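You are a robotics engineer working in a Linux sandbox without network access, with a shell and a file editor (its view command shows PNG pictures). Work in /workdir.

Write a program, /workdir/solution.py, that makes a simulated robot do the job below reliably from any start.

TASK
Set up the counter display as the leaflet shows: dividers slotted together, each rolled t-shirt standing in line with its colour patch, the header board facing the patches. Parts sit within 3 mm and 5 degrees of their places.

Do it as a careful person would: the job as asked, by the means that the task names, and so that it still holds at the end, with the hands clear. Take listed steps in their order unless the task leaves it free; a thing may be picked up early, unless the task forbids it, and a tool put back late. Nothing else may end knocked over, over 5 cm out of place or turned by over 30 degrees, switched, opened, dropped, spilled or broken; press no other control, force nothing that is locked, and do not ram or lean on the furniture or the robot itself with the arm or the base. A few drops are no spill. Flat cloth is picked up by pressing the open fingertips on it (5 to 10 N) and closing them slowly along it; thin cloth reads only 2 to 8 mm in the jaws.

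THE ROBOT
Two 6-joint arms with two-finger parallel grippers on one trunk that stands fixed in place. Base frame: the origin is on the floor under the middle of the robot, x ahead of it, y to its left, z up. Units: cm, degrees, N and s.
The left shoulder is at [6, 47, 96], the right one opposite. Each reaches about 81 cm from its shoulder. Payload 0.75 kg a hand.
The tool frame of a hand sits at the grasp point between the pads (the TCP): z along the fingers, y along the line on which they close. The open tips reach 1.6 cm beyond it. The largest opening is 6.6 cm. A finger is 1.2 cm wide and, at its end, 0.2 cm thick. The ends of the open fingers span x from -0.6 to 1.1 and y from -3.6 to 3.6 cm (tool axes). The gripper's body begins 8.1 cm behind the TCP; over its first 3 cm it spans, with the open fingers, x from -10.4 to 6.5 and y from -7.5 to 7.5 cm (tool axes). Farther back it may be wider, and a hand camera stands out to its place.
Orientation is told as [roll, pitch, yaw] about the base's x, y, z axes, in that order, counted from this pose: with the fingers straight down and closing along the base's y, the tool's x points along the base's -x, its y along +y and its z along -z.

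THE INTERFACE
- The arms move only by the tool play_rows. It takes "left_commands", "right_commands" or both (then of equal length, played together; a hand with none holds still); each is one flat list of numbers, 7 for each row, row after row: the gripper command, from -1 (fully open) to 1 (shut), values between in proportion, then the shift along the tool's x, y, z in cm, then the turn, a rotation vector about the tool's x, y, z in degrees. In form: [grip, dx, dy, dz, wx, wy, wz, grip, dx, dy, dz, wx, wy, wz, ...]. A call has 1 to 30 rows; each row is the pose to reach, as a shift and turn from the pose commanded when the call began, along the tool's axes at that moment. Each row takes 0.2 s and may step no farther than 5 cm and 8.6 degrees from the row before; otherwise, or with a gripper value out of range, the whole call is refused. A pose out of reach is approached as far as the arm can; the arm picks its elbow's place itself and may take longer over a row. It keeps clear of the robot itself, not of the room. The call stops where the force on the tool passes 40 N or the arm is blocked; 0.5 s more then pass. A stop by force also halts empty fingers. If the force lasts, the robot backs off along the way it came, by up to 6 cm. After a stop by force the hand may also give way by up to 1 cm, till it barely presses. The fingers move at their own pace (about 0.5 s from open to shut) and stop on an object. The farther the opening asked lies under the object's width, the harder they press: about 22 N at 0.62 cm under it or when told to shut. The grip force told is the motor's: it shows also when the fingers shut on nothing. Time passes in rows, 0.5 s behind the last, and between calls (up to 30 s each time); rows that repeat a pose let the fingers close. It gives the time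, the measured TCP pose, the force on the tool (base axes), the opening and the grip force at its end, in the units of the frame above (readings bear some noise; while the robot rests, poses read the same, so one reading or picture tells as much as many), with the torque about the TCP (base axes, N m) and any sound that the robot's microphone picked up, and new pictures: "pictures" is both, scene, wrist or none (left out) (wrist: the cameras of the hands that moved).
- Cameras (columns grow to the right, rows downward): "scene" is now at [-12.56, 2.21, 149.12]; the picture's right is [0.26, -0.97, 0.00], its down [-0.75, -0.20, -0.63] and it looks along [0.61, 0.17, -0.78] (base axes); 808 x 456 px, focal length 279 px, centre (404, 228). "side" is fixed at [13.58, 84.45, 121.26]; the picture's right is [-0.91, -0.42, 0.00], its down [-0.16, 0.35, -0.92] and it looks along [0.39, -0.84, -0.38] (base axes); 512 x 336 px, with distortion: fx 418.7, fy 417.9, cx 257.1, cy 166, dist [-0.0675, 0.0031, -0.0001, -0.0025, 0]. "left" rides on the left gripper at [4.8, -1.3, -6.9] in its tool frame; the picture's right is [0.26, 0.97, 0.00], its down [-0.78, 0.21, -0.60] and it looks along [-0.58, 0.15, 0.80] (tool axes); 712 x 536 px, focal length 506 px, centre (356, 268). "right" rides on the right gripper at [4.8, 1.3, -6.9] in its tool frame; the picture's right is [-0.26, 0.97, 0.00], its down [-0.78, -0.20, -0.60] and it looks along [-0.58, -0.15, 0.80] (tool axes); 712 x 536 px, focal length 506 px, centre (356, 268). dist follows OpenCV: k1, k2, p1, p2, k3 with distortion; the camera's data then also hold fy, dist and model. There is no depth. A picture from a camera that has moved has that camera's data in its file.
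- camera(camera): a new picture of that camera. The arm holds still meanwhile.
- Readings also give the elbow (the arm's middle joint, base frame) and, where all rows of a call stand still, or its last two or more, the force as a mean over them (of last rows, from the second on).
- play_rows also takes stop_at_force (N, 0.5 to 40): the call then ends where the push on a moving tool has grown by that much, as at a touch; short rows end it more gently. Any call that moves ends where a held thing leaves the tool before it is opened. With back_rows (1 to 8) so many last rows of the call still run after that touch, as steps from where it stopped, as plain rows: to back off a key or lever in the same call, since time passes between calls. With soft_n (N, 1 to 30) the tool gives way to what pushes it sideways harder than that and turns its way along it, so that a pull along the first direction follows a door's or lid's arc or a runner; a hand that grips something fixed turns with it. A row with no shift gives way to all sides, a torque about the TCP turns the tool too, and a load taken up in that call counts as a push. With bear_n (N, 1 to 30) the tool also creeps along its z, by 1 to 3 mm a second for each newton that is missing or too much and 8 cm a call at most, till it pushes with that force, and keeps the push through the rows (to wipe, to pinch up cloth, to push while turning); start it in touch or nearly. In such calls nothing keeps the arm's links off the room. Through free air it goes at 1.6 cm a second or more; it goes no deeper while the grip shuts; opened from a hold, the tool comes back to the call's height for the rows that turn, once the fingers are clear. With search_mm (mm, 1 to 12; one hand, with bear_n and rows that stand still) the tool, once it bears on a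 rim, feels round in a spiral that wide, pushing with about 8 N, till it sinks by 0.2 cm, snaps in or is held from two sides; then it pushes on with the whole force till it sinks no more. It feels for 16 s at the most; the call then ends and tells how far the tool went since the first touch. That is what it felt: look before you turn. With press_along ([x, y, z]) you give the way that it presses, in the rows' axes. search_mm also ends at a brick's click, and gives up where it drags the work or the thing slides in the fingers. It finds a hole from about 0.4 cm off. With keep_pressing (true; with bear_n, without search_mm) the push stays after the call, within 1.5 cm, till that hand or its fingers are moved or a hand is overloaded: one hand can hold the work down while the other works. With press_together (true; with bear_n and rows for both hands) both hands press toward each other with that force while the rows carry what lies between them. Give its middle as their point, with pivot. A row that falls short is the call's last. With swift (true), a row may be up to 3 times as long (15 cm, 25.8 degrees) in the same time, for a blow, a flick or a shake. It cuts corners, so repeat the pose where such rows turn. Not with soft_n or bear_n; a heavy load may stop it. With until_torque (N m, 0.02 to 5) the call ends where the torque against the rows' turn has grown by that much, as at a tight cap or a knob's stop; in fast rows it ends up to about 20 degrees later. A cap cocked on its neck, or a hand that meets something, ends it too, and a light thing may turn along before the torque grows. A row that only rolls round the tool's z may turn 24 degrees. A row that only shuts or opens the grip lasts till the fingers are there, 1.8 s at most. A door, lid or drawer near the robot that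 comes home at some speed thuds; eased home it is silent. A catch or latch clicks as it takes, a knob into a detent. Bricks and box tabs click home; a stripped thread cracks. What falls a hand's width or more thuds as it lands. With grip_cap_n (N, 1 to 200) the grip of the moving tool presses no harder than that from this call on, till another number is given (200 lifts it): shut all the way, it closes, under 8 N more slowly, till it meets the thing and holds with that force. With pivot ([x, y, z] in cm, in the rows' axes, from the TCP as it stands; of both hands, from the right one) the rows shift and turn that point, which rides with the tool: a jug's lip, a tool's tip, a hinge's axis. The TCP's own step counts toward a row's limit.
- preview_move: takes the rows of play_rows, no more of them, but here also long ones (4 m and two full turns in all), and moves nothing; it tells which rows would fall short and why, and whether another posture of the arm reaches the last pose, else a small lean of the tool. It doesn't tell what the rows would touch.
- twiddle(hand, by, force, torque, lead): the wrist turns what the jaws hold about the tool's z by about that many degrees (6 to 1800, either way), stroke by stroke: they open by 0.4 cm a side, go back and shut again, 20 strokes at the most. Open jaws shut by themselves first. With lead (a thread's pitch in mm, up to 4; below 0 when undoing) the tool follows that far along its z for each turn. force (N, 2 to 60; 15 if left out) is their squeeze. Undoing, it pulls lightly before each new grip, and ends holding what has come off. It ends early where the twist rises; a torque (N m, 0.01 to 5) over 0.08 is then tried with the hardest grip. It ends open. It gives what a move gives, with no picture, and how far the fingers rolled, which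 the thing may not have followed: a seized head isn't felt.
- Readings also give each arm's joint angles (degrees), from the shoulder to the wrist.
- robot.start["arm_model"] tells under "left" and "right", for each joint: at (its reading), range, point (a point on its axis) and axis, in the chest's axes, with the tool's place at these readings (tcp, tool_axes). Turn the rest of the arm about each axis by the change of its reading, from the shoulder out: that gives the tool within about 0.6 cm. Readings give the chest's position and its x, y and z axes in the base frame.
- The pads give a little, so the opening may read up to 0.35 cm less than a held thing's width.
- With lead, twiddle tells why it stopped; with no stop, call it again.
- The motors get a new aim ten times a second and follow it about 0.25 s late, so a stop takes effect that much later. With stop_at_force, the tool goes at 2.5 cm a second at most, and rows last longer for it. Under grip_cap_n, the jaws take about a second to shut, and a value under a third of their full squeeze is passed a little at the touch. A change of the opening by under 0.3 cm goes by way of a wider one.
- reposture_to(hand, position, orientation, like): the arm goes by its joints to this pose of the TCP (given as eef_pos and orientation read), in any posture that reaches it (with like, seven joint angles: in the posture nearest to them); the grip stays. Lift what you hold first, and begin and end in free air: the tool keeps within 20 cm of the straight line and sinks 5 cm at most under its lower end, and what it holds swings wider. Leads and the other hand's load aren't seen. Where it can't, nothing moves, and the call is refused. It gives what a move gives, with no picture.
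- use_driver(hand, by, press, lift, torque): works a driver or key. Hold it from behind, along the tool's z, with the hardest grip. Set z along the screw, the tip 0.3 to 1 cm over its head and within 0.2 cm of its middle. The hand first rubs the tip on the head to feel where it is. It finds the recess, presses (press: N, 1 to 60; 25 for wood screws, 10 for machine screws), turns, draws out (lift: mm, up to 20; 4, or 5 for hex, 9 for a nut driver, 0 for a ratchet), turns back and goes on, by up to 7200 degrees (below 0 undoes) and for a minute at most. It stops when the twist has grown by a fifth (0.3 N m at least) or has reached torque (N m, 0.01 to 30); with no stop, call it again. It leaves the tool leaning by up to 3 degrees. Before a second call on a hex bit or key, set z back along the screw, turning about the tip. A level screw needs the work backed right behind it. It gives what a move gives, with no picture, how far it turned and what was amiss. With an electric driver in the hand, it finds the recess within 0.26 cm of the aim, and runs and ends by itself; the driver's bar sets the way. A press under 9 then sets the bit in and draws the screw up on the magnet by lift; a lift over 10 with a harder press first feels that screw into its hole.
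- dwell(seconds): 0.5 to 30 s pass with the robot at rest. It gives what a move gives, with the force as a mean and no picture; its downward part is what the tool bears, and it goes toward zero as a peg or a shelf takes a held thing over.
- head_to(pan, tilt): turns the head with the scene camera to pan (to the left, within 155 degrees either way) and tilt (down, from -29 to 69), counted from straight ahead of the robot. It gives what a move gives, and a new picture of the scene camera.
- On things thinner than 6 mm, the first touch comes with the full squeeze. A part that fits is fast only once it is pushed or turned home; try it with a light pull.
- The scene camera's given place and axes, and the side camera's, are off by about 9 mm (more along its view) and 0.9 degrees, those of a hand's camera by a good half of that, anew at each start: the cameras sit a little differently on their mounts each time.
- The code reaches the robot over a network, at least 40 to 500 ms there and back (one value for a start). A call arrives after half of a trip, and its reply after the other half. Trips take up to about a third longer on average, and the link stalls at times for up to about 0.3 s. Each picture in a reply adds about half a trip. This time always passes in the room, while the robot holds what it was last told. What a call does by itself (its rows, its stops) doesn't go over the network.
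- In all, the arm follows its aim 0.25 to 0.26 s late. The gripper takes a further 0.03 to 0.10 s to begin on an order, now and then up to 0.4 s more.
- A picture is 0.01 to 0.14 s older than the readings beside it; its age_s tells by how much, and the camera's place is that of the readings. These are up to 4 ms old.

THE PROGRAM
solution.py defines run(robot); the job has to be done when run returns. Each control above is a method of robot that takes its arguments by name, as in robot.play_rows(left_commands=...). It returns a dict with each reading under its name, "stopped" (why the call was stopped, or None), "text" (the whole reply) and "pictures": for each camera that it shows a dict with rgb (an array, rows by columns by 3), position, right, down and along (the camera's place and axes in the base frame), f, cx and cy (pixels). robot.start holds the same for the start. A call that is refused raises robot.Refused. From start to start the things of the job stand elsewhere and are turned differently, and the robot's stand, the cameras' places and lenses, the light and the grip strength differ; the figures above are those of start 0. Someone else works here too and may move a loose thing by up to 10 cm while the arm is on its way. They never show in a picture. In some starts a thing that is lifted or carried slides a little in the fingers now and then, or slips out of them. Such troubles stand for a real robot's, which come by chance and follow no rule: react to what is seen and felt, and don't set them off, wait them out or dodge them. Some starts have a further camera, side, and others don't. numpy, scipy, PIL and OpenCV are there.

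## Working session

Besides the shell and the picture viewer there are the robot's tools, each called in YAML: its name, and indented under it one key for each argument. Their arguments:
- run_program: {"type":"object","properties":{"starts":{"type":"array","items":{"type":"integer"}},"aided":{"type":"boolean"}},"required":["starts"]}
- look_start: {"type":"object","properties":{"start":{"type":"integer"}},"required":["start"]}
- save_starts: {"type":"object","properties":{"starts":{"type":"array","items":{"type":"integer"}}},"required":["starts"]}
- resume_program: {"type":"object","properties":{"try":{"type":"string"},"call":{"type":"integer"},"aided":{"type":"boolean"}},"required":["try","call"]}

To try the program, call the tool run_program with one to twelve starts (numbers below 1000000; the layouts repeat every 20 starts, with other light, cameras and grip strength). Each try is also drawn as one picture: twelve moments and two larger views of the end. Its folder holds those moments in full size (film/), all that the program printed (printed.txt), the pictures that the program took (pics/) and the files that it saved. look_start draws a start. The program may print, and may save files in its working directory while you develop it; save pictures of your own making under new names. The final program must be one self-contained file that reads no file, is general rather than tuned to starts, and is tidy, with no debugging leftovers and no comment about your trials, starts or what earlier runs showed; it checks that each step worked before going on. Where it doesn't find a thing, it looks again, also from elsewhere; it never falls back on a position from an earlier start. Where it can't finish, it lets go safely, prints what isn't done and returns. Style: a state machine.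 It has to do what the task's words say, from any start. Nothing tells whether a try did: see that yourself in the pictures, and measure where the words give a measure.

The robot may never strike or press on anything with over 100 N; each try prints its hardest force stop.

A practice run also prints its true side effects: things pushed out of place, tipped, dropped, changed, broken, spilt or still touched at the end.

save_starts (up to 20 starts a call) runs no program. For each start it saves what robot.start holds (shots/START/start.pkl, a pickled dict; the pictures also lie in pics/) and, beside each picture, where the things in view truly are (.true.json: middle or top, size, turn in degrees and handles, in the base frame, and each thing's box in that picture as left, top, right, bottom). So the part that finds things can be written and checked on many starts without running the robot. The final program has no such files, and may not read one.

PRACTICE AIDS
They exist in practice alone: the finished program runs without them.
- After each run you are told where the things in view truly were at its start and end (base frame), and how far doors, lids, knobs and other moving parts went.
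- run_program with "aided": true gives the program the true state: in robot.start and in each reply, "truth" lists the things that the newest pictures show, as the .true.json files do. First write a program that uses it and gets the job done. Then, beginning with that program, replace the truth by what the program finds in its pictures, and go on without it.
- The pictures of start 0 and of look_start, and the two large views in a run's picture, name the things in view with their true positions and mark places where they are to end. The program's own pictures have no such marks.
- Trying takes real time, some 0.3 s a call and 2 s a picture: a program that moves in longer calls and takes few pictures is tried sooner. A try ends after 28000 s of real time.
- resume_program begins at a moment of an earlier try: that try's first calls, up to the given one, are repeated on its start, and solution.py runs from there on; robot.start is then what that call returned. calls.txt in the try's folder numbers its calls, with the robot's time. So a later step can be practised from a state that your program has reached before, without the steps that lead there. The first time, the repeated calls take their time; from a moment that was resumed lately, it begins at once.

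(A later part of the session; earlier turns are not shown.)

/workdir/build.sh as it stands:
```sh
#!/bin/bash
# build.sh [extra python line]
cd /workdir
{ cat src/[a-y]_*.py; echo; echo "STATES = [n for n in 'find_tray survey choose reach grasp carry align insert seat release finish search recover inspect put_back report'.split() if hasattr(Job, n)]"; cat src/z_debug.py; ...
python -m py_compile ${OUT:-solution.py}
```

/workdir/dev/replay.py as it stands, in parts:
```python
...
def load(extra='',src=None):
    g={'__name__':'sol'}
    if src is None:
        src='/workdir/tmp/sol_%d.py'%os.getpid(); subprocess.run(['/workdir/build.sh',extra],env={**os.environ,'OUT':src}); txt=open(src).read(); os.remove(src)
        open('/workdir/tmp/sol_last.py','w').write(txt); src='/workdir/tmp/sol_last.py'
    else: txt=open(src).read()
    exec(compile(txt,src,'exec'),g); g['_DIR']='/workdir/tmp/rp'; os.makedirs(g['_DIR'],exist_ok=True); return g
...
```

```bash
cd /workdir && cat src/c_vision.py
```

```text
# ---------------------------------------------------------------- pictures

class View:
    """A picture, with the state of the arms when it was taken."""
    BINS = 12

    def __init__(self, picture, arm, arms):
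        self.arm, self.told = arm, camera_pose(picture)
        self.q = {a: a.q for a in arms}
        self.widths = {a: round(max(a.width, 0), 1) for a in arms}
        self.rgb, self.f = np.ascontiguousarray(picture['rgb']), picture['f']
        self.centre = np.array([picture['cx'], picture['cy']]) - 0.5
        self.size = np.array(self.rgb.shape[1::-1])
        self.maps = None

    def smooth(self, blur=0.7):
        return cv2.GaussianBlur(self.rgb.astype(np.float32), (0, 0), blur)

    def camera(self):
        return self.arm.tool(self.q[self.arm]) @ self.arm.mount.T if self.arm else self.told

    def pixels(self, local):
        return local[..., :2] / np.maximum(local[..., 2:], 0.1) * self.f + self.centre

    def inside(self, pixels):
        return ((pixels > 4) & (pixels < self.size - 5)).all(-1)

    def on_plane(self, pixels, height):
        """Where the rays of these pixels meet a level plane; far away if they don't."""
        camera = self.camera()
        rays = np.c_[(pixels - self.centre) / self.f, np.ones(len(pixels))] @ camera[:3, :3].T
        return camera[:3, 3] + rays * ((height - camera[2, 3]) / np.minimum(rays[:, 2:], -1e-3))

    def slopes(self, T, points, directions):
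        """Pixels and normals of edges of a thing at T, and how its motion shifts them across."""
        camera = self.camera()
        M = inv(camera) @ T
        local = apply(M, points)
        pixels = self.pixels(local)
        along = self.pixels(apply(M, points + 0.01 * directions)) - pixels
        normals = along[:, ::-1] * [-1, 1] / (norm(along)[:, None] + 1e-12)
        depth = local[:, 2]
        pull = np.c_[normals, -(normals * local[:, :2]).sum(1) / depth] * (self.f / depth)[:, None] @ camera[:3, :3].T
        return pixels, normals, np.c_[pull, np.cross(apply(T, points), pull)]

    def bins(self, normals):
        return np.round(np.arctan2(normals[..., 1], normals[..., 0]) * self.BINS / np.pi).astype(int) % self.BINS

    def edge_distance(self, pixels, normals):
        """Pixels to the nearest edge of the picture that runs the same way."""
        if self.maps is None:
            soft = self.smooth(0.86)
            dx, dy = cv2.Sobel(soft, cv2.CV_32F, 1, 0), cv2.Sobel(soft, cv2.CV_32F, 0, 1)
            best = (dx * dx + dy * dy).argmax(2)[..., None]
            dx, dy = (np.take_along_axis(d, best, 2)[..., 0].astype(np.int16) for d in (dx, dy))
            edges = cv2.Canny(dx, dy, 20, 40, L2gradient=True) > 0
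            angles = np.arctan2(dy, dx) * self.BINS / np.pi
            self.maps = np.zeros((self.BINS, *edges.shape), np.uint8)
            for b in range(self.BINS):
                alike = edges & (np.abs((angles - b + self.BINS / 2) % self.BINS - self.BINS / 2) < 1.1)
                self.maps[b] = np.minimum(10 * cv2.distanceTransform((~alike).astype(np.uint8), cv2.DIST_L2, 3) + 0.5, 255)
        at = np.clip(np.round(pixels), 0, self.size - 1).astype(int)
        return self.maps[self.bins(normals), at[..., 1], at[..., 0]] * np.float32(0.1)

    def crossings(self, pixels, normals, radius):
        """Offsets and strengths of the five clearest edges along each normal."""
        offsets = np.arange(-radius - 2, radius + 3.0)
        lines = pixels[:, None] + offsets[:, None] * normals[:, None]
        profile, smooth = 0, self.smooth()
        for aside in range(-2, 3):
            at = (lines + aside * (normals[:, ::-1] * [1, -1])[:, None]).astype(np.float32)
            profile += cv2.remap(smooth, at, None, cv2.INTER_CUBIC, borderMode=cv2.BORDER_REPLICATE) / 5
        slope = norm(profile[:, 2:] - profile[:, :-2]) / 2
        a, b, c = slope[:, :-2], slope[:, 1:-1], slope[:, 2:]
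        peaks = np.where((b > a) & (b >= c), b, 0)
        places = offsets[2:-2] + np.clip(0.5 * (a - c) / np.minimum(a - 2 * b + c, -1e-6), -0.5, 0.5)
        order = np.argsort(-peaks, axis=1)[:, :5]
        peaks = np.take_along_axis(peaks, order, 1)
        return np.take_along_axis(places, order, 1), peaks ** 2 / (peaks ** 2 + 36)

    def segments(self):
        """The picture's straight lines, as pairs of pixels."""
        large = cv2.resize(self.rgb.max(2), None, fx=2, fy=2, interpolation=cv2.INTER_CUBIC)
        lines = cv2.createLineSegmentDetector().detect(large)[0]
        return np.zeros((0, 2, 2)) if lines is None else lines.reshape(-1, 2, 2) / 2 - 0.25

    def tints(self, points):
        """Colours at these points, as two log ratios that don't depend on brightness."""
        at = np.round(self.pixels(apply(inv(self.camera()), points))).astype(int)
        red, green, blue = np.log(self.smooth()[at[:, 1], at[:, 0]] + 4).T
        return np.c_[red - (green + blue) / 2, (green - blue) * 0.87]


def match_edges(A, offsets, strengths, z, blurs):
    """Finds the correction z (unit prior) whose edge shifts A z best meet the crossings.

    Returns z and its information matrix."""
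    start = z
    for blur in blurs:
        miss = offsets - (A @ (z - start))[:, None]
        odds = strengths * np.exp(-0.5 * (miss / blur) ** 2)
        odds *= 0.25 / blur ** 2 / (odds.sum(1, keepdims=True) + 0.15)
        information = A.T @ (odds.sum(1)[:, None] * A) + np.eye(len(z))
        z = z + np.linalg.solve(information, A.T @ (odds * miss).sum(1) - z)
    return z, information


# ---------------------------------------------------------------- the things on the counter

ENOUGH = 0.55  # the share of its edges that have to be found for a thing to count as seen
JITTER = spread(0.05, 0.07)  # what the calibration of an arm leaves unexplained at each pose


class Thing(Frame):
    """The tray or a part.  T is its pose in the tool that holds it, in the tray it is in, or in the room."""

    def __init__(self, kind, T, holder=None):
        super().__init__(T)
        self.kind, self.shape = kind, SHAPES[kind]
        self.holder, self.tray, self.column = holder, None, None

    def pose(self, view=None):
        if self.holder:
            return self.holder.tool(view.q[self.holder] if view else None) @ self.T
        return self.tray.T @ self.T if self.tray else self.T

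    def put(self, T, holder=None, tray=None):
        self.holder, self.tray = holder, tray
        self.T = np.eye(4)
        self.T = inv(self.pose()) @ T


class World:
    """Keeps the things and the arms' calibration in step with the pictures."""

    def __init__(self, arms):
        self.arms, self.things, self.belief = arms, [], Belief()
        self.fingers = {arm: Thing('fingers', np.eye(4), arm) for arm in arms}
        self.random = np.random.default_rng(0)
        for arm in arms:
            arm.doubt(self.belief, 1.0)
            self.belief.reset(self.fingers[arm], spread(0, 0))

    def add(self, thing, covariance):
        if thing not in self.things:
            self.things.append(thing)
        self.belief.reset(thing, covariance)

    def shown(self, view, points, skip=None):
        """Which of these points the view shows; skip is a thing that hides nothing."""
        camera = view.camera()
        eye, local = camera[:3, 3], apply(inv(camera), points)
        shown = (local[:, 2] > 1) & view.inside(view.pixels(local))
        blockers = [(thing.shape, thing.pose(view), -0.01) for thing in self.things if thing is not skip]
        for arm in self.arms:
            tool = arm.tool(view.q[arm])
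            if skip is not self.fingers[arm]:
                blockers.append((finger_shape(view.widths[arm]), tool, 0.08))
            if arm is not view.arm:
                blockers.append((arm.body, tool, 0.2))
        sight = (points - eye) / norm(points - eye)[:, None]
        for shape, T, margin in blockers:
            corners = apply(T, shape.corners) - eye
            middle = corners.mean(0)
            near = shown & (norm(np.cross(sight, middle)) < norm(corners - middle).max() + 0.5)
            if near.any():
                back = inv(T)
                shown[near] = ~shape.hides(apply(back, eye), apply(back, points[near]), margin)
        return shown

    def outline(self, view, thing):
        """A thing's pose, and in its own frame the edge points and directions that the view shows."""
        T = thing.pose(view)
        eye = apply(inv(T), view.camera()[:3, 3])
        points, directions = thing.shape.outline(eye)
        keep = ~thing.shape.hides(eye, points)
        points, directions = points[keep], directions[keep]
        keep = self.shown(view, apply(T, points), thing)
        return T, points[keep], directions[keep]

    def in_view(self, view):
        return [thing for thing in self.things if len(self.outline(view, thing)[1]) >= 12]

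    def support(self, views, thing):
        """The share of a thing's edge points that lie on edges of the pictures, and their number."""
        misses = np.concatenate([view.edge_distance(*view.slopes(*self.outline(view, thing))[:2]) for view in views])
        return (misses < 1.5).sum() / max(len(misses), 1), len(misses)

    def rater(self, views, thing):
        """A function that rates small steps of a thing, and how its edges feel these steps."""
        seen, feel = [], np.zeros((6, 6))
        for view in views:
            T, points, directions = self.outline(view, thing)
            stride = len(points) // 130 + 1
            points, directions = points[::stride], directions[::stride]
            if len(points):
                _, normals, slopes = view.slopes(T, points, directions)
                seen.append((view, inv(view.camera()) @ T, points, normals, stride))
                J = slopes @ adjoint(T)
                feel += J.T @ J / len(J)

        def rate(steps, blur):
            turns, score = Rotation.from_rotvec(steps[:, 3:]).as_matrix(), np.zeros(len(steps))
            for view, M, points, normals, stride in seen:
                local = points @ (M[:3, :3] @ turns).transpose(0, 2, 1) + apply(M, steps[:, :3])[:, None]
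                pixels = view.pixels(local)
                nearness = np.exp(-0.5 * (view.edge_distance(pixels, normals) / blur) ** 2)
                score += stride * ((nearness - 0.4) * view.inside(pixels)).sum(1)
            return score
        return rate, feel / max(len(seen), 1)

    def search(self, views, thing, covariance):
        """The step of a thing, within this covariance, that suits the views best, and its score."""
        rate, feel = self.rater(views, thing)
        L = root(covariance)
        feel, unit = L.T @ feel @ L, np.eye(L.shape[1])
        draws = int(np.clip(40 * np.sqrt(np.linalg.det(feel / 25 + unit)), 300, 60000))
        z = self.random.normal(size=(draws, len(unit)))
        z[0] = 0
        for blur in (6, 5, 4, 3, 2, 1.4, 1):
            score = np.concatenate([rate(part @ L.T, blur) for part in np.array_split(z, len(z) // 1000 + 1)])
            score -= 0.5 * (z * z).sum(1)
            best = z[np.argsort(-score)[:int(np.sqrt(len(z)) / 4)]]
            near = root(np.linalg.inv(feel / (0.6 * blur) ** 2 + unit))
            z = np.repeat(best, 70, axis=0)
            z = np.vstack([best, z + self.random.normal(size=z.shape) @ near.T])
        return L @ best[0], score.max()

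    def settle(self, views, thing, covariance):
        """Moves a guessed thing to where it suits the views best, and returns its score."""
        found, score = self.search(views, thing, covariance)
        thing.correct(found)
        return score

    def drift(self, view, thing):
        """How a thing moves against the view's camera with each correction of the belief."""
        belief, arm = self.belief, view.arm
        motion = -arm.motion(belief, view.q[arm]) - belief.motion(arm.mount, adjoint(view.camera()))
        if thing.holder:
            motion += thing.holder.motion(belief, view.q[thing.holder])
        if thing.tray:
            motion += belief.motion(thing.tray, adjoint(thing.tray.T))
        return motion + belief.motion(thing, adjoint(thing.pose(view)))

    def lock_on(self, views, thing):
        """The correction that puts a thing where it matches the views best, if it may be pixels away."""
        drift = adjoint(inv(thing.pose(views[0]))) @ self.drift(views[0], thing)
        covariance = drift @ self.belief.P @ drift.T
        if np.trace(self.rater(views, thing)[1] @ covariance) < 2.5 ** 2:
            return np.zeros(len(self.belief.P))
        found, _ = self.search(views, thing, 1.7 * covariance)
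        return self.belief.P @ drift.T @ np.linalg.pinv(covariance, 1e-9) @ found

    def edge_rows(self, view, things):
        """Pixels, normals and dependence on the belief of these things' edge points."""
        rows = []
        for thing in things:
            pixels, normals, slopes = view.slopes(*self.outline(view, thing))
            rows.append((pixels, normals, slopes @ self.drift(view, thing)))
        return [np.concatenate(a) for a in zip(*rows)]

    def fit(self, view, things, first=()):
        belief = self.belief
        L = root(belief.P)
        z = np.zeros(L.shape[1])
        for thing in [t for t in first if t in things]:
            change = self.lock_on([view], thing)
            belief.correct(change)
            z += np.linalg.lstsq(L, change, rcond=None)[0]
        for radius, blurs in ((6, (2, 1.5, 1.2, 1)), (3, (1, 0.7, 0.7)), (3, (0.7, 0.7))):
            pixels, normals, J = self.edge_rows(view, things) if things else [[]] * 3
            if len(pixels) == 0:
                return
            better, information = match_edges(J @ L, *view.crossings(pixels, normals, radius), z, blurs)
            belief.correct(L @ (better - z))
            z = better
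        belief.P = L @ np.linalg.solve(information, L.T)

    def absorb(self, view, first=(), enough=ENOUGH):
        """Corrects the belief by a view, locking on to the things in first beforehand.

        Returns the support of each thing in view; one with too little has corrected nothing."""
        belief = self.belief
        for arm in self.arms:
            belief.reset(arm.jitter, JITTER)
        belief.widen(view.arm.offsets, np.eye(6) * np.radians(0.01) ** 2)
        things, seen = self.in_view(view), {}
        while things:
            before = belief.snapshot()
            self.fit(view, things, first)
            seen.update({thing: self.support([view], thing) for thing in things})
            if all(seen[thing][0] >= enough for thing in things):
                break
            belief.restore(before)
            things = [thing for thing in things if seen[thing][0] >= enough]
        for arm in self.arms:
            arm.jitter.T = np.eye(4)
        return seen

    def refine(self, views):
        """Fits the belief to all these views, taken with open fingers, at once; each has a jitter of its own."""
        belief = self.belief
        for arm in self.arms:
            belief.reset(arm.jitter, spread(0, 0))
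        L = root(belief.P)
        z = np.zeros(L.shape[1])
        for _ in range(3):
            shared, own, crossings = [], [], []
            for view in views:
                things = self.in_view(view) + [self.fingers[view.arm]]
                pixels, normals, J = (a[::2] for a in self.edge_rows(view, things))
                shared.append(J @ L)
                own.append(J[:, view.arm.jitter.columns] @ root(JITTER))
                crossings.append(view.crossings(pixels, normals, 6))
            A = np.hstack([np.vstack(shared), block_diag(*own)])
            better, information = match_edges(A, *map(np.vstack, zip(*crossings)), np.pad(z, (0, 6 * len(views))),
                                              (2, 1.5, 1.2, 1, 0.7, 0.7))
            belief.correct(L @ (better[:len(z)] - z))
            z = better[:len(z)]
        belief.P = L @ np.linalg.inv(information)[:len(z), :len(z)] @ L.T

    def best_of(self, attempts, views, thing):
        """Makes each attempt from the same belief, and keeps the one that suits a thing best."""
        start, results = self.belief.snapshot(), []
        for attempt in attempts:
            self.belief.restore(start)
            attempt()
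            results.append((self.support(views, thing)[0], self.belief.snapshot()))
        support, best = max(results, key=lambda result: result[0])
        self.belief.restore(best)
        trace('best of', thing.kind, [r[0] for r in results])
        return support

    def calibrate(self, views, tray):
        """Places a hand's camera by the fingers, then its arm by the tray.  Returns the lesser support."""
        fingers = self.fingers[views[0].arm]

        def by_fingers():
            self.belief.correct(self.lock_on(views, fingers))
            for view in views[:3]:
                self.fit(view, [fingers])

        def by_tray(first):
            for view in views[first:] + views[:first]:
                self.absorb(view, [tray], enough=0.65)
        return min(self.best_of([by_fingers] * 2, views, fingers),
                   self.best_of([partial(by_tray, first) for first in range(4)], views, tray))

    def straight_guesses(self, views, kind, floor):
        """Upright boards or trays whose top runs along a line of a picture, best first."""
        shape, guesses = SHAPES[kind], []
        sides = [pose(s * TRAY_X * X) for s in (-1, 1)] if kind == 'tray' else [np.eye(4)]
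        for view in views:
            ends = view.on_plane(view.segments().reshape(-1, 2), floor + shape.height).reshape(-1, 2, 3)
            for a, b in ends:
                middle, spare = (a + b) / 2, shape.length - norm(b - a)
                if -2 < spare < shape.length - 4 and on_counter(middle):
                    T = pose([*middle[:2], floor]) @ turn(Z, wrap(2 * (bearing(b - a) - 90)) / 2)
                    slides = np.outer(np.linspace(-1, 1, 61) * (spare / 2 + 1), np.eye(6)[1])
                    guesses += [self.guess([view], Thing(kind, T @ side), slides) for side in sides]
        return ranked(guesses)

    def round_guesses(self, views, floor):
        """Standing rolls wherever the views show something like one, best first."""
        shifts = np.array([(x, y, 0, 0, 0, 0) for x, y in product(np.arange(-2, 2.1, 0.25), repeat=2)])
        spots = product(np.arange(*COUNTER_X, 4), np.arange(*COUNTER_Y, 4))
        return ranked([self.guess(views, Thing('t-shirt', pose([x, y, floor])), shifts) for x, y in spots])

    def guess(self, views, thing, steps):
        scores = self.rater(views, thing)[0](steps, 2)
        thing.correct(steps[scores.argmax()])
        return scores.max(), thing


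def shows(seen, thing):
    """Whether what World.absorb has returned confirms a thing."""
    return seen.get(thing, (0, 0))[0] >= ENOUGH


def ranked(scored):
    return [thing for score, thing in sorted(scored, key=lambda entry: -entry[0]) if score > 0]


COUNTER_X, COUNTER_Y = (26, 78), (-56, 56)


def on_counter(point):
    return COUNTER_X[0] < point[0] < COUNTER_X[1] and COUNTER_Y[0] < point[1] < COUNTER_Y[1]
```

```bash
cd /workdir && cat src/f_scout.py; cat dev/kin.py; cat dev/sub.py; cat tmp/droptest.py
```

```text
# ---------------------------------------------------------------- finding things

def standing(kind):
    """How well the pose of a part is known when it has just been found standing."""
    return spread([0.3, 0.3, 0.05], [0.3, 0.3, 0] if kind == 't-shirt' else [0.5, 0.5, 1])


def hue(tint):
    return np.degrees(np.arctan2(tint[1], tint[0]))


class Scout:
    """Finds the tray and the parts in pictures, and matches the rolls to the tray's patches."""

    def __init__(self, world, planner, places):
        self.world, self.planner, self.tray, self.places = world, planner, planner.tray, places
        self.white, self.patch_hues = {}, None

    def missing(self):
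        """How many parts of each kind and column have not been found."""
        wanted, found = (Counter((item.kind, item.column) for item in items) for items in (self.places, self.world.things))
        return wanted - found

    def tint(self, views, points, skip=None):
        """The median colour of these points in the views, against each camera's white."""
        tints = np.vstack([view.tints(points[self.world.shown(view, points, skip)]) - self.white.get(view.arm, 0)
                           for view in views])
        return np.median(tints, axis=0) if len(tints) else np.zeros(2)

    def learn_colours(self, views):
        """Reads the label on the tray's front: the white between the patches, then the patches."""
        def label(ys, half_width):
            grid = product(ys, np.linspace(-half_width, half_width, 3), (-0.4, 0, 0.4))
            return apply(self.tray.T, [(-TRAY_X - 0.05, y + dy, np.mean(PATCH_Z) + dz) for y, dy, dz in grid])
        self.white = {}
        for arm in self.world.arms:
            self.white[arm] = self.tint([v for v in views if v.arm is arm], label(PITCH * np.arange(-1, 2), 0.3))
        self.patch_hues = np.array([hue(self.tint(views, label([y], 1.3))) for y in COLUMNS])

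    def column_of(self, views, roll):
        """The column whose patch has this roll's colour; None if it has none of them."""
        top = apply(roll.pose(), np.vstack([roll.shape.ring[::4] * r for r in (0.7, 1.4)]) + (ROLL_HEIGHT + 0.05) * Z)
        tint = self.tint(views, top, roll)
        misses = np.abs(wrap(self.patch_hues - hue(tint)))
        return int(misses.argmin()) if norm(tint) > 0.08 and misses.min() < 35 else None

    def candidates(self, views, kind):
        """The likeliest parts of a kind that stand where nothing else is known to, with their scores."""
        world, floor, tried = self.world, self.planner.floor(), []
        count = sum(n for (k, _), n in self.missing().items() if k == kind)
        guesses = world.round_guesses(views, floor) if kind == 't-shirt' else world.straight_guesses(views, kind, floor)
        for part in guesses:
            if len(tried) > 6 + 2 * count:
                return
            if all(norm(part.T[:2, 3] - spot) > 0.7 for spot in tried) and self.planner.room_for(part) > -0.1:
                tried.append(part.T[:2, 3])
                yield world.settle(views, part, standing(kind)), part

    def detect(self, views):
        """Adds the missing parts that these views show; each one found tells what it hides."""
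        world, known = self.world, 0
        while len(world.things) > known:
            known = len(world.things)
            kinds = sorted({kind for kind, _ in self.missing()})
            for part in ranked([c for kind in kinds for c in self.candidates(views, kind)]):
                if part.kind == 't-shirt':
                    part.column = self.column_of(views, part)
                if (part.kind, part.column) in self.missing() and self.planner.room_for(part) > 0:
                    share, count = world.support(views, part)
                    trace('found', part.kind, part.T[:3, 3], bearing(part.T[:3, 0]), share, count, part.column)
                    if share > 0.65 and count > 60:
                        world.add(part, standing(part.kind))

    def locate_tray(self, views, floors, doubt):
        """Puts the tray, with what it holds, where these views show it.  Returns whether they do."""
        world, things = self.world, self.world.things
        world.things = [t for t in things if t is not self.tray and not t.tray]
        trays = [tray for floor in floors for tray in world.straight_guesses(views, 'tray', floor)[:6 // len(floors)]]
        trays = ranked([(world.settle(views, tray, doubt), tray) for tray in trays])
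        trays = [tray for tray in trays if world.support(views, tray)[0] > 0.65]
        world.things = things
        if trays:
            self.tray.T = trays[0].T
        return bool(trays)
"""Runs the job on a flawless kinematic robot, without pictures, from the survey of a recorded run."""
import sys,glob,time; sys.path.insert(0,'/workdir/dev')
from replay import *
from scipy.spatial.transform import Rotation
def sim(d,tweak=None,quiet=False):
    g=load(); G=type('G',(),g)
    start=pickle.load(open(d+'/log.pkl','rb'))[0]
    f=sorted(glob.glob(d+'/st/*.pkl'))[0]
    src=open(d+'/solution.py').read(); og=load(src=d+'/solution.py'); old,_=og['_load'](f,None)
    class R:
        class Refused(Exception): pass
        def __init__(s):
            s.start=start; s.a={n:g['Arm'](n,start) for n in ('left','right')}; s.cmd={n:a.chain(a.q)[0] for n,a in s.a.items()}; s.t=0; s.qs=[]; s.w={'left':6.6,'right':6.6}
        def rep(s):
            r={'stopped':None,'time_s':s.t,'pictures':{n:start['pictures'][n] for n in s.a}}
            for n,a in s.a.items():
                T=a.chain(a.q)[0]; r[n+'_eef_pos']=T[:3,3]; r[n+'_orientation']=Rotation.from_matrix(T[:3,:3]@g['FINGERS_DOWN']).as_euler('xyz',degrees=True)
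                r[n+'_joint angles']=np.insert(np.degrees(a.q),2,0); r[n+'_width']=s.w[n]
            return r
        def play_rows(s,pictures=None,**k):
            (n,rows),=k.items(); n=n.split('_')[0]; a=s.a[n]; rows=np.reshape(rows,(-1,7)); assert len(rows)<=30
            dd=np.diff(np.vstack([np.zeros(7),rows]),axis=0); assert np.linalg.norm(dd[:,1:4],axis=1).max()<5 and np.linalg.norm(dd[:,4:],axis=1).max()<8.6
            for r in rows:
                T=s.cmd[n]@g['step'](np.r_[r[1:4],np.radians(r[4:])]); q=a.solve(T,a.q); s.qs.append(np.r_[np.degrees(q),np.degrees(np.abs(q-a.q).max()),np.linalg.norm(g['gap'](T,a.chain(q)[0])),len(g['_LOG'])]); a.q=q
            s.cmd[n]=T; s.t+=0.2*len(rows)+0.8; s.w[n]=max((1-r[0])*3.3,g['thickness'](job.part.kind)-0.1 if job.part else 0); return s.rep()
    r=R(); job=g['Job'](g['_Rec'](r))
    g['Driver'].lead=lambda s,q,h:s.arm.chain(q)[0]
    g['World'].absorb=lambda s,v,first=(),**k:{t:(1,200) for t in s.things}
    g['World'].support=lambda s,v,t:(1,200)
    for a,o in zip(job.arms,old.arms): a.base.T,a.offsets.angles,a.mount.T=o.base.T,o.offsets.angles,o.mount.T; job.drivers[a].command=r.cmd[a.name]
    job.tray.T=old.tray.T; job.ground=old.ground
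    for o in old.world.things[1:]:
        t=g['Thing'](o.kind,o.T); t.column=o.column; job.world.add(t,g['standing'](t.kind))
    if tweak: tweak(g,job)
    t0=time.process_time(); job.run(job.choose); q=np.array(r.qs)
    if not quiet: print('\n'.join(l[:200] for l in g['_OUT'] if '== plan' in l or 'SETB' in l))
    print(d,'left',len(job.empty(job.places,1)),'moves',sum('== plan' in l for l in g['_OUT']),'t %.0f cpu %.0f'%(r.t,time.process_time()-t0),'\n min',q.min(0)[:6].round(),'at',q[q.argmin(0)[:6],-1],'\n max',q.max(0)[:8].round(1),'at',q[q.argmax(0)[:8],-1],flush=True)
    return g,job
if __name__=='__main__':
    for d in sys.argv[1:]: sim('runs/'+d,quiet=len(sys.argv)>2)
A,B,C,D,E,F,G=['/workdir/src/'+n for n in 'a_geometry.py b_arm.py c_vision.py d_motion.py e_plan.py f_scout.py g_job.py'.split()]
Z='/workdir/src/z_debug.py'
def sub(f,a,b,n=1):
    s=open(f).read(); assert s.count(a)>=1,(f,a); open(f,'w').write(s.replace(a,b) if n==0 else s.replace(a,b,n))
def between(f,a,b,new):
    s=open(f).read(); i=s.index(a); j=s.index(b,i+1) if b else len(s); open(f,'w').write(s[:i]+new+s[j:])
_rng = np.random.default_rng()
DROP = lambda job: int(_rng.integers(0, 5) if _rng.random() < 0.7 else _rng.integers(5, 14))
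_n = [0]
def _recover(self):
    self.world.things.remove(self.part); self.part.holder = None
    self.driver.grip(OPEN); _n[0] += 1
    self.driver.move(raised(self.planner.within_reach(self.arm, raised(self.arm.tool(), 5)), 0))
    print(self.part.kind, self.move.source[:2, 3].round(), [l for l in _OUT if 'DROP' in l][-1][4:])
    self.steps[0].remove(self.place)
    if len(self.steps) == 2 and len(self.steps[0]) < 6 or not self.steps[0]: self.steps.pop(0)
    if self.steps: return self.choose
    self.tour(TRAY_VIEWS[:3] + SUPPLY_VIEWS + FURTHER_VIEWS)
    return None
Job.recover = _recover
Job.setback = lambda self, why, state: (trace('SETBACK', why), setattr(self.place, 'setbacks', self.place.setbacks + 2), state)[2]
```

```bash
cd /workdir && ./build.sh && cat dev/replay.py | head -60; cat > tmp/texts.py <<'E'
import pickle,sys,re,glob,collections
for d in sys.argv[1:]:
    start,log=pickle.load(open(d+'/log.pkl','rb'))
    c=collections.Counter()
    for i,(n,k,r) in enumerate(log):
        t=r.get('text','')
        for l in t.split('\n'):
            if not re.match(r'^(time_s|left_|right_|chest|head pan)',l) and l.strip():
                key=re.sub(r'[-\d.]+','#',l)[:150]
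                c[key]+=1
                if 'meet' in l or 'reach' in l or 'short' in l: print(d,i,l[:250])
    print(d,dict(c))
E
python tmp/texts.py runs/010_* | cut -c1-700
```

```text
import sys,pickle,os,cv2,subprocess,numpy as np
sys.path[:0]=['/workdir/tmp']
np.set_printoptions(precision=2,suppress=True,linewidth=220)
def picfiles(d,log=None):
    import glob
    log=log or pickle.load(open(d+'/log.pkl','rb'))[1]; out={}
    for c in ('left','right','scene','side'):
        fs=sorted(glob.glob(f'{d}/pics/*_{c}.png'),key=lambda f:int(os.path.basename(f).split('_')[0]))
        calls=[i+1 for i,l in enumerate(log) if c in l[2]['pictures']]
        out.update({(i,c):f for i,f in zip(calls[::-1],fs[::-1])})
    return out
class End(BaseException): pass
class Fake:
    class Refused(Exception): pass
    def __init__(s,d,upto=None): s.d=d; s.start,s.log=pickle.load(open(d+'/log.pkl','rb')); s.i=0; s.upto=upto or len(s.log); s.files=picfiles(d,s.log)
    def reply(s,i):
        r=dict(s.log[i-1][2]); r['pictures']={c:{**p,'rgb':cv2.imread(s.files[i,c])[:,:,::-1]} for c,p in r['pictures'].items()}; return r
    def __getattr__(s,n):
        def f(**k):
            if s.i>=s.upto: raise End()
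            s.i+=1; o=s.log[s.i-1]
            if o[0]!=n or set(o[1])!=set(k) or o[1].get('pictures')!=k.get('pictures'): print('diverged at',s.i,n,list(k),o[0],list(o[1])); raise End()
            return s.reply(s.i)
        return f
def load(extra='',src=None):
    g={'__name__':'sol'}
    if src is None:
        src='/workdir/tmp/sol_%d.py'%os.getpid(); subprocess.run(['/workdir/build.sh',extra],env={**os.environ,'OUT':src}); txt=open(src).read(); os.remove(src)
        open('/workdir/tmp/sol_last.py','w').write(txt); src='/workdir/tmp/sol_last.py'
    else: txt=open(src).read()
    exec(compile(txt,src,'exec'),g); g['_DIR']='/workdir/tmp/rp'; os.makedirs(g['_DIR'],exist_ok=True); return g
def replay(d,upto=None,extra='',src=None):
    g=load(extra,src); f=Fake(d,upto)
    try: g['run'](f)
    except End: pass
    return g,f
if __name__=='__main__':
    g,f=replay(sys.argv[1],int(sys.argv[2]) if len(sys.argv)>2 else None); print('\n'.join(g['_OUT']))
runs/010_start36 {"left joints allow a turn about the tool's z of: [#, #]": 221, "right joints allow a turn about the tool's z of: [#, #]": 239}
runs/010_start37 {"left joints allow a turn about the tool's z of: [#, #]": 254, "right joints allow a turn about the tool's z of: [#, #]": 253, 'stopped in row # (right hand): the held thing left the tool; the commanded pose is now the measured one': 1}
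runs/010_start38 {"left joints allow a turn about the tool's z of: [#, #]": 218, "right joints allow a turn about the tool's z of: [#, #]": 232}
runs/010_start39 {"left joints allow a turn about the tool's z of: [#, #]": 218, "right joints allow a turn about the tool's z of: [#, #]": 230}
runs/010_start41 {"left joints allow a turn about the tool's z of: [#, #]": 229, "right joints allow a turn about the tool's z of: [#, #]": 246}
runs/010_start42 {"left joints allow a turn about the tool's z of: [#, #]": 222, "right joints allow a turn about the tool's z of: [#, #]": 233}
runs/010_start43 {"left joints allow a turn about the tool's z of: [#, #]": 235, "right joints allow a turn about the tool's z of: [#, #]": 234}
runs/010_start44 {"left joints allow a turn about the tool's z of: [#, #]": 264, "right joints allow a turn about the tool's z of: [#, #]": 273, 'stopped in row # (left hand): the held thing left the tool; the commanded pose is now the measured one': 1}
```

View /workdir/start0/pics/000_scene.png

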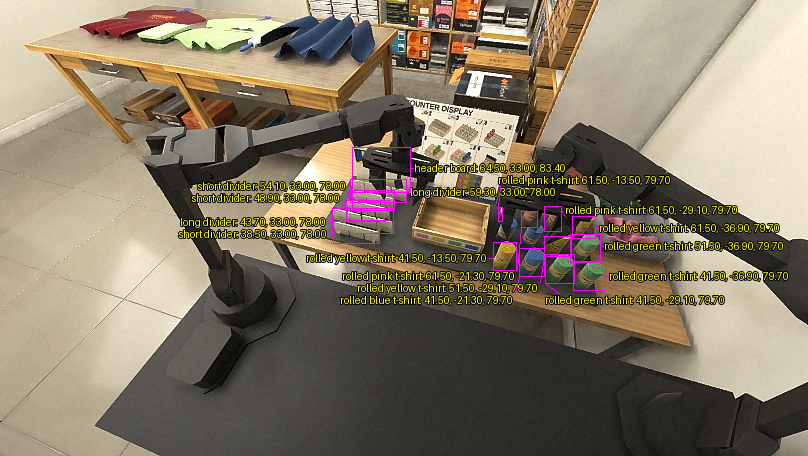

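```bash
cd /workdir && grep -h "== plan" runs/010_start36/trace.txt | cut -c1-200; python tmp/texts.py runs/011_start6 | cut -c1-400; grep -v " look\|settle" runs/011_start6/trace.txt | sed -n 20,70p | cut -c1-220; python - <<'E'
import pickle
s,l=pickle.load(open('/workdir/runs/011_start6/log.pkl','rb'))
print(l[30][2]['text']); print(l[30][2].keys())
print(s['arm_model']['left'])
E
```

```text
 24 == plan left lo [44.46 32.85 75.32] -> [54.61 3.84 75.93] cost 3.62 tilt 30 grip [-0.00 -2.29 5.10] yaw [-90.16 -90.14] str [38.42 57.52] q 26 113 42 50; 58 48 29 62;
 46 == plan left lo [60.11 32.84 75.26] -> [49.31 3.87 75.93] cost 11.94 tilt 45 grip [-0.00 -7.57 5.49] yaw [-90.23 -90.15] str [54.51 48.25] q 54 63 46 78; 43 86 60 49;
 77 == plan left sh [39.25 32.89 75.31] -> [51.96 9.15 75.93] cost 2.01 tilt 15 grip [0.00 -0.51 5.14] yaw [-90.20 -0.11] str [34.65 56.06] q 18 121 24 40; 52 56 -12 63;
100 == plan left sh [49.68 32.87 75.29] -> [51.96 3.86 75.93] cost 3.17 tilt 25 grip [-0.00 -0.81 5.12] yaw [-90.14 -0.12] str [44.06 57.66] q 33 98 33 52; 58 47 -22 62;
126 == plan left sh [54.89 32.87 75.28] -> [51.93 -1.43 75.93] cost 5.49 tilt 25 grip [-0.00 -4.69 5.12] yaw [-90.13 -0.16] str [48.77 58.43] q 40 84 30 61; 61 42 -23 67;
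162 == plan right t-0 [62.12 -29.30 75.33] -> [39.00 0.00 75.33] cost 0.23 tilt 8 grip [0.14 0.00 8.23] yaw [-0.00 50.00] str [56.57 55.11] q 50 54 0 69; 47 61 2 66;
177 == plan left t-0 [38.99 0.06 75.33] -> [57.25 11.80 75.93] cost 1.18 tilt 20 grip [-0.09 0.00 8.24] yaw [-49.95 -40.06] str [50.80 55.60] q 39 77 -3 46; 49 58 2 56;
194 == plan right t-0 [62.13 -21.51 75.32] -> [39.00 0.00 75.33] cost 0.65 tilt 16 grip [-0.01 0.00 8.24] yaw [20.00 50.00] str [56.41 52.18] q 50 54 2 60; 41 73 1 52;
210 == plan left t-0 [39.11 0.05 75.34] -> [51.95 11.80 75.93] cost 0.44 tilt 8 grip [0.14 0.00 8.23] yaw [-50.16 -30.06] str [55.29 55.72] q 48 59 -1 67; 48 57 -1 69;
227 == plan right t-0 [62.16 -13.70 75.34] -> [46.66 11.82 75.93] cost 6.60 tilt 40 grip [-0.48 0.00 8.14] yaw [70.00 49.88] str [55.55 58.16] q 52 59 43 49; 59 44 -4 38;
245 == plan left t-1 [42.12 -13.62 75.37] -> [57.26 6.50 75.93] cost 5.92 tilt 36 grip [-0.40 0.00 8.17] yaw [-60.00 -80.02] str [58.46 56.87] q 60 42 0 44; 55 52 34 56;
262 == plan right t-1 [62.12 -37.13 75.30] -> [51.97 6.51 75.93] cost 5.49 tilt 40 grip [-0.48 0.00 8.14] yaw [60.00 49.89] str [49.37 57.11] q 40 82 53 49; 56 50 4 35;
282 == plan right t-1 [52.10 -29.29 75.32] -> [46.65 6.51 75.93] cost 3.80 tilt 32 grip [-0.33 0.00 8.19] yaw [70.00 39.97] str [43.15 56.62] q 29 101 46 43; 53 53 -9 45;
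302 == plan right t-2 [52.10 -37.10 75.29] -> [57.24 1.20 75.93] cost 5.53 tilt 40 grip [-0.48 0.00 8.14] yaw [70.00 39.96] str [41.59 56.94] q 29 105 58 50; 55 51 -2 34;
320 == plan right t-2 [42.05 -37.04 75.34] -> [51.93 1.20 75.93] cost 3.57 tilt 32 grip [-0.33 0.00 8.19] yaw [70.00 39.96] str [32.56 55.77] q 14 127 54 41; 51 58 -3 41;
337 == plan right t-2 [42.08 -29.26 75.33] -> [46.64 1.21 75.93] cost 2.32 tilt 24 grip [-0.17 0.00 8.23] yaw [80.00 49.96] str [36.33 54.91] q 17 118 38 41; 47 61 3 48;
353 == plan right t-3 [52.13 -13.67 75.35] -> [57.24 -4.09 75.93] cost 3.42 tilt 32 grip [-0.33 0.00 8.19] yaw [0.00 39.95] str [48.56 55.93] q 37 85 -32 40; 51 57 3 41;
370 == plan right t-3 [52.12 -21.47 75.33] -> [51.94 -4.09 75.93] cost 1.86 tilt 24 grip [-0.17 0.00 8.23] yaw [60.00 49.97] str [46.07 54.79] q 31 93 26 40; 47 62 8 48;
386 == plan right t-3 [42.10 -21.45 75.33] -> [46.64 -4.09 75.93] cost 1.64 tilt 20 grip [-0.09 0.00 8.24] yaw [80.00 49.97] str [40.00 52.43] q 21 109 28 41; 41 72 5 48;
403 == plan right t-3 [46.81 -3.91 75.93] -> [46.63 -4.08 75.93] cost 2.45 tilt 20 grip [-0.09 0.00 8.24] yaw [49.92 49.97] str [52.62 52.43] q 42 71 5 48; 41 72 5 48;
431 == plan left he [65.27 32.85 75.33] -> [59.94 3.84 75.93] cost 11.32 tilt 65 grip [-0.00 4.37 15.64] yaw [-90.27 -90.07] str [59.95 57.80] q 67 28 64 97; 58 46 68 67;
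runs/011_start6 99 left hand out of reach, approached as far as the arm can: row 5 (row 5: the arm would meet the other arm; short by 3.0 cm and 6.0 degrees)
runs/011_start6 100 left hand out of reach, approached as far as the arm can: row 1 (row 1: the arm would meet the other arm; short by 1.8 cm and 5.0 degrees)
runs/011_start6 105 left hand out of reach, approached as far as the arm can: row 2 (row 2: the arm would meet the other arm; short by 3.3 cm and 4.0 degrees)
runs/011_start6 116 left hand out of reach, approached as far as the arm can: row 2 (row 2: the arm is stretched; short by 1.9 cm and 2.0 degrees)
runs/011_start6 126 right hand out of reach, approached as far as the arm can: row 17 (row 17: the arm would meet the other arm; short by 0.4 cm and 0.0 degrees)
runs/011_start6 127 left hand out of reach, approached as far as the arm can: row 1 (row 1: the arm would meet the other arm; short by 2.6 cm and 3.0 degrees)
runs/011_start6 130 left hand out of reach, approached as far as the arm can: row 13 (row 13: joint 2 at its end (1 is at the shoulder); short by 1.3 cm and 0.0 degrees)
runs/011_start6 134 left hand out of reach, approached as far as the arm can: row 1 (row 1: the arm is stretched; short by 1.9 cm and 2.0 degrees)
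runs/011_start6 136 left hand out of reach, approached as far as the arm can: row 2 (row 2: joint 2 at its end (1 is at the shoulder); short by 3.3 cm and 4.0 degrees)
runs/011_start6 137 left hand out of reach, approached as far as the arm can: row 5 (row 5: joint 2 at its end (1 is at the shoulder); short by 0.4 cm and 0.0 degrees)
runs/011_start6 138 left hand out of reach, approached as far as the arm can: row 1 (row 1: the arm would meet the other arm; short by 3.2 cm and 4.0 degrees)
runs/011_start6 139 left hand out of reach, approached as far as the arm can: row 7 (row 7: the arm would meet the other arm; short by 0.3 cm and 0.0 degrees)
runs/011_start6 140 left hand out of reach, approached as far as the arm can: row 1 (row 1: the arm would meet the other arm; short by 1.8 cm and 6.0 degrees)
runs/011_start6 142 left hand out of reach, approached as far as the arm can: row 2 (row 2: joint 2 at its end (1 is at the shoulder); short by 3.5 cm and 2.0 degrees)
runs/011_start6 144 left hand out of reach, approached as far as the arm can: row 3 (row 3: joint 2 at its end (1 is at the shoulder); short by 3.0 cm and 0.0 degrees)
runs/011_start6 {"left joints allow a turn about the tool's z of: [#, #]": 93, "right joints allow a turn about the tool's z of: [#, #]": 66, 'left hand out of reach, approached as far as the arm can: row # (row #: the arm would meet the other arm; short by # cm and # degrees)': 7, 'stops so far: #': 43, 'stopped in row # (right hand): the arm was blocked (hand on the other arm); the commanded pos
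 24 found t-shirt [60.76 -28.96 75.34] -0.00 0.92 318 0
 24 found t-shirt [60.82 -36.81 75.28] -0.00 0.93 307 1
 24 found t-shirt [60.64 -13.36 75.34] -0.00 0.87 319 0
 24 found t-shirt [40.75 -36.87 75.33] -0.00 0.99 212 2
 24 survey -> choose t=126
 24 == plan left lo [42.71 33.12 75.35] -> [53.03 4.13 75.92] cost 3.10 tilt 25 grip [-0.00 1.69 4.12] yaw [-89.79 -89.82] str [36.74 57.06] q 24 117 41 39; 57 51 27 55;
 28 DROP at row 2 [-2.00 0.64 -3.96]
 29 STOPPED dropped on purpose
 30 SETBACK dropped on purpose
 32 == plan left lo [58.35 33.18 75.29] -> [47.73 4.11 75.92] cost 15.90 tilt 45 grip [-0.00 7.57 5.49] yaw [-89.80 -89.82] str [52.73 46.52] q 51 71 50 70; 40 91 66 41;
 38 DROP at row 3 [-4.86 0.38 -4.96]
 39 STOPPED dropped on purpose
 40 SETBACK dropped on purpose
 42 == plan left sh [47.93 33.14 75.29] -> [50.37 9.42 75.92] cost 1.69 tilt 5 grip [0.00 -0.30 4.12] yaw [-89.84 0.18] str [43.48 56.48] q 30 100 10 44; 53 54 -0 65;
 46 DROP at row 0 [-0.42 0.66 -1.19]
 47 STOPPED dropped on purpose
 48 SETBACK dropped on purpose
 50 == plan left sh [53.13 33.16 75.30] -> [50.38 4.12 75.92] cost 2.56 tilt 20 grip [-0.00 0.59 4.14] yaw [-89.86 0.18] str [47.42 56.42] q 38 89 29 50; 54 54 -14 55;
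 54 DROP at row 1 [-1.23 0.66 -2.80]
 55 STOPPED dropped on purpose
 56 SETBACK dropped on purpose
 58 == plan left sh [37.49 33.11 75.36] -> [50.40 -1.18 75.92] cost 3.47 tilt 35 grip [-0.00 -1.89 4.07] yaw [-89.84 0.18] str [31.41 57.07] q 21 129 59 41; 59 51 -33 52;
 62 DROP at row 1 [-1.51 0.44 -2.13]
 63 STOPPED dropped on purpose
 64 SETBACK dropped on purpose
 66 == plan right t-0 [60.71 -28.95 75.29] -> [37.50 0.00 75.32] cost 0.26 tilt 8 grip [0.14 0.00 7.43] yaw [40.00 60.00] str [56.10 54.76] q 50 55 -0 66; 47 62 -3 63;
 72 DROP at row 5 [-1.19 -0.37 -8.42]
 73 STOPPED dropped on purpose
 74 SETBACK dropped on purpose
 76 == plan right t-0 [60.68 -21.13 75.29] -> [37.50 0.00 75.32] cost 0.45 tilt 12 grip [0.06 0.00 7.44] yaw [30.00 60.00] str [57.21 53.28] q 54 49 -2 64; 44 68 -3 56;
 80 DROP at row 3 [-1.52 -0.34 -7.51]
 81 STOPPED dropped on purpose
 82 SETBACK dropped on purpose
 84 == plan right t-0 [60.64 -13.34 75.29] -> [45.06 12.05 75.92] cost 6.39 tilt 40 grip [-0.48 0.00 8.14] yaw [70.00 60.18] str [54.95 58.01] q 51 61 37 45; 59 44 1 36;
 88 DROP at row 4 [-4.61 -0.64 -5.61]
 89 STOPPED dropped on purpose
 90 SETBACK dropped on purpose
 92 == plan left t-1 [40.63 -13.42 75.35] -> [55.67 6.79 75.92] cost 3.36 tilt 32 grip [-0.33 0.00 7.39] yaw [-60.00 -9.82] str [58.56 54.54] q 60 41 3 43; 48 63 -22 40;
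 97 DROP at row 1 [-2.16 -0.34 -2.95]
 98 STOPPED dropped on purpose
 98 SETBACK it found no way there; nothing moved
100 == plan right t-1 [60.73 -36.80 75.26] -> [50.37 6.77 75.92] cost 4.75 tilt 36 grip [-0.40 0.00 7.37] yaw [70.00 50.18] str [51.15 58.09] q 44 76 38 55; 59 44 -4 40;
102 STOPPED stopped in row 9 (right hand): the arm was blocked (hand on the other arm); the commanded pose is now the measured one
103 SETBACK stopped in row 9 (right hand): the arm was blocked (hand on the other arm); the commanded pose is now the measured one
105 == plan right t-1 [50.69 -29.00 75.30] -> [45.07 6.75 75.92] cost 4.11 tilt 28 grip [-0.25 0.00 8.21] yaw [70.00 60.18] str [43.18 57.60] q 28 100 33 41; 56 47 1 49;
112 DROP at row 0 [-0.51 -0.30 -1.02]
113 STOPPED dropped on purpose
114 SETBACK dropped on purpose
116 == plan right t-2 [50.72 -36.80 75.27] -> [55.69 1.49 75.92] cost 4.92 tilt 36 grip [-0.40 0.00 7.37] yaw [70.00 30.18] str [41.21 58.26] q 28 105 47 45; 60 43 -18 43;
122 DROP at row 1 [-1.71 -0.41 -2.42]
123 STOPPED dropped on purpose
time_s: 176.1
left_eef_pos: [44.36, 35.29, 88.5]
left_orientation: [1.9, -27.1, -82.5]
left_contact_force: [1.0, 0.8, -0.9]
left_mean force: [0.32, -0.08, -0.29]
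left_torque: [0.03, -0.06, 0.02]
left_width: 6.6
left_grip_force: 0.0
left_joint angles: [4.4, 12.6, 0.0, 113.5, 34.2, 51.2, -98.9]
left_elbow: [18.3, 46.09, 123.99]
right_eef_pos: [31.06, -13.15, 102.44]
right_orientation: [-5.5, -25.6, 55.4]
right_contact_force: [0.4, 0.2, -0.2]
right_mean force: [0.31, 0.07, 0.02]
right_torque: [-0.02, 0.01, 0.01]
right_width: 6.6
right_grip_force: 0.0
right_joint angles: [56.3, -3.5, 0.0, 105.0, -7.4, 53.3, 5.3]
right_elbow: [8.31, -43.6, 126.31]
left joints allow a turn about the tool's z of: [70.0, -270.0]
chest position: [0.0, 0.0, 95.98]
chest axes: [[1.0, 0.0, 0.0], [0.0, 1.0, 0.0], [0.0, 0.0, 1.0]]
head pan, tilt: [0.1, 50.1]
dict_keys(['stopped', 'text', 'time_s', 'left_eef_pos', 'left_orientation', 'left_contact_force', 'left_mean force', 'left_torque', 'left_width', 'left_grip_force', 'left_joint angles', 'left_elbow', 'right_eef_pos', 'right_orientation', 'right_contact_force', 'right_mean force', 'right_torque', 'right_width', 'right_grip_force', 'right_joint angles', 'right_elbow', "left joints allow a turn about the tool's z of", 'chest position', 'chest axes', 'head pan, tilt', 'pictures'])
{'at': [52.66, 20.47, 0.0, 70.21, 0.03, 90.63, 52.38], 'range': [[-175.0, 175.0], [-104.0, 70.0], [0.0, 0.0], [2.0, 178.0], [-175.0, 175.0], [-105.0, 126.0], [-175.0, 175.0]], 'point': [[6.0, 47.0, -4.8], [6.0, 47.0, 0.0], [6.0, 47.0, 0.0], [15.75, 34.22, 26.02], [27.88, 18.33, 25.79], [33.94, 10.38, 25.67], [33.79, 10.56, 15.2]], 'axis': [[0.0, 0.0, -1.0], [0.795, 0.6066, 0.0], [0.0, 0.0, 0.0], [0.795, 0.6066, 0.0], [-0.6065, 0.795, 0.0118], [0.795, 0.6066, -0.0004], [0.0142, -0.0179, 0.9997]], 'slides': [False, False, False, False, False, False, False], 'tcp': [33.67, 10.73, 5.7], 'tool_axes': [[-0.9999, 0.004, 0.0135], [0.0042, 0.9998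, 0.0179], [-0.0134, 0.0179, -0.9998]]}
```

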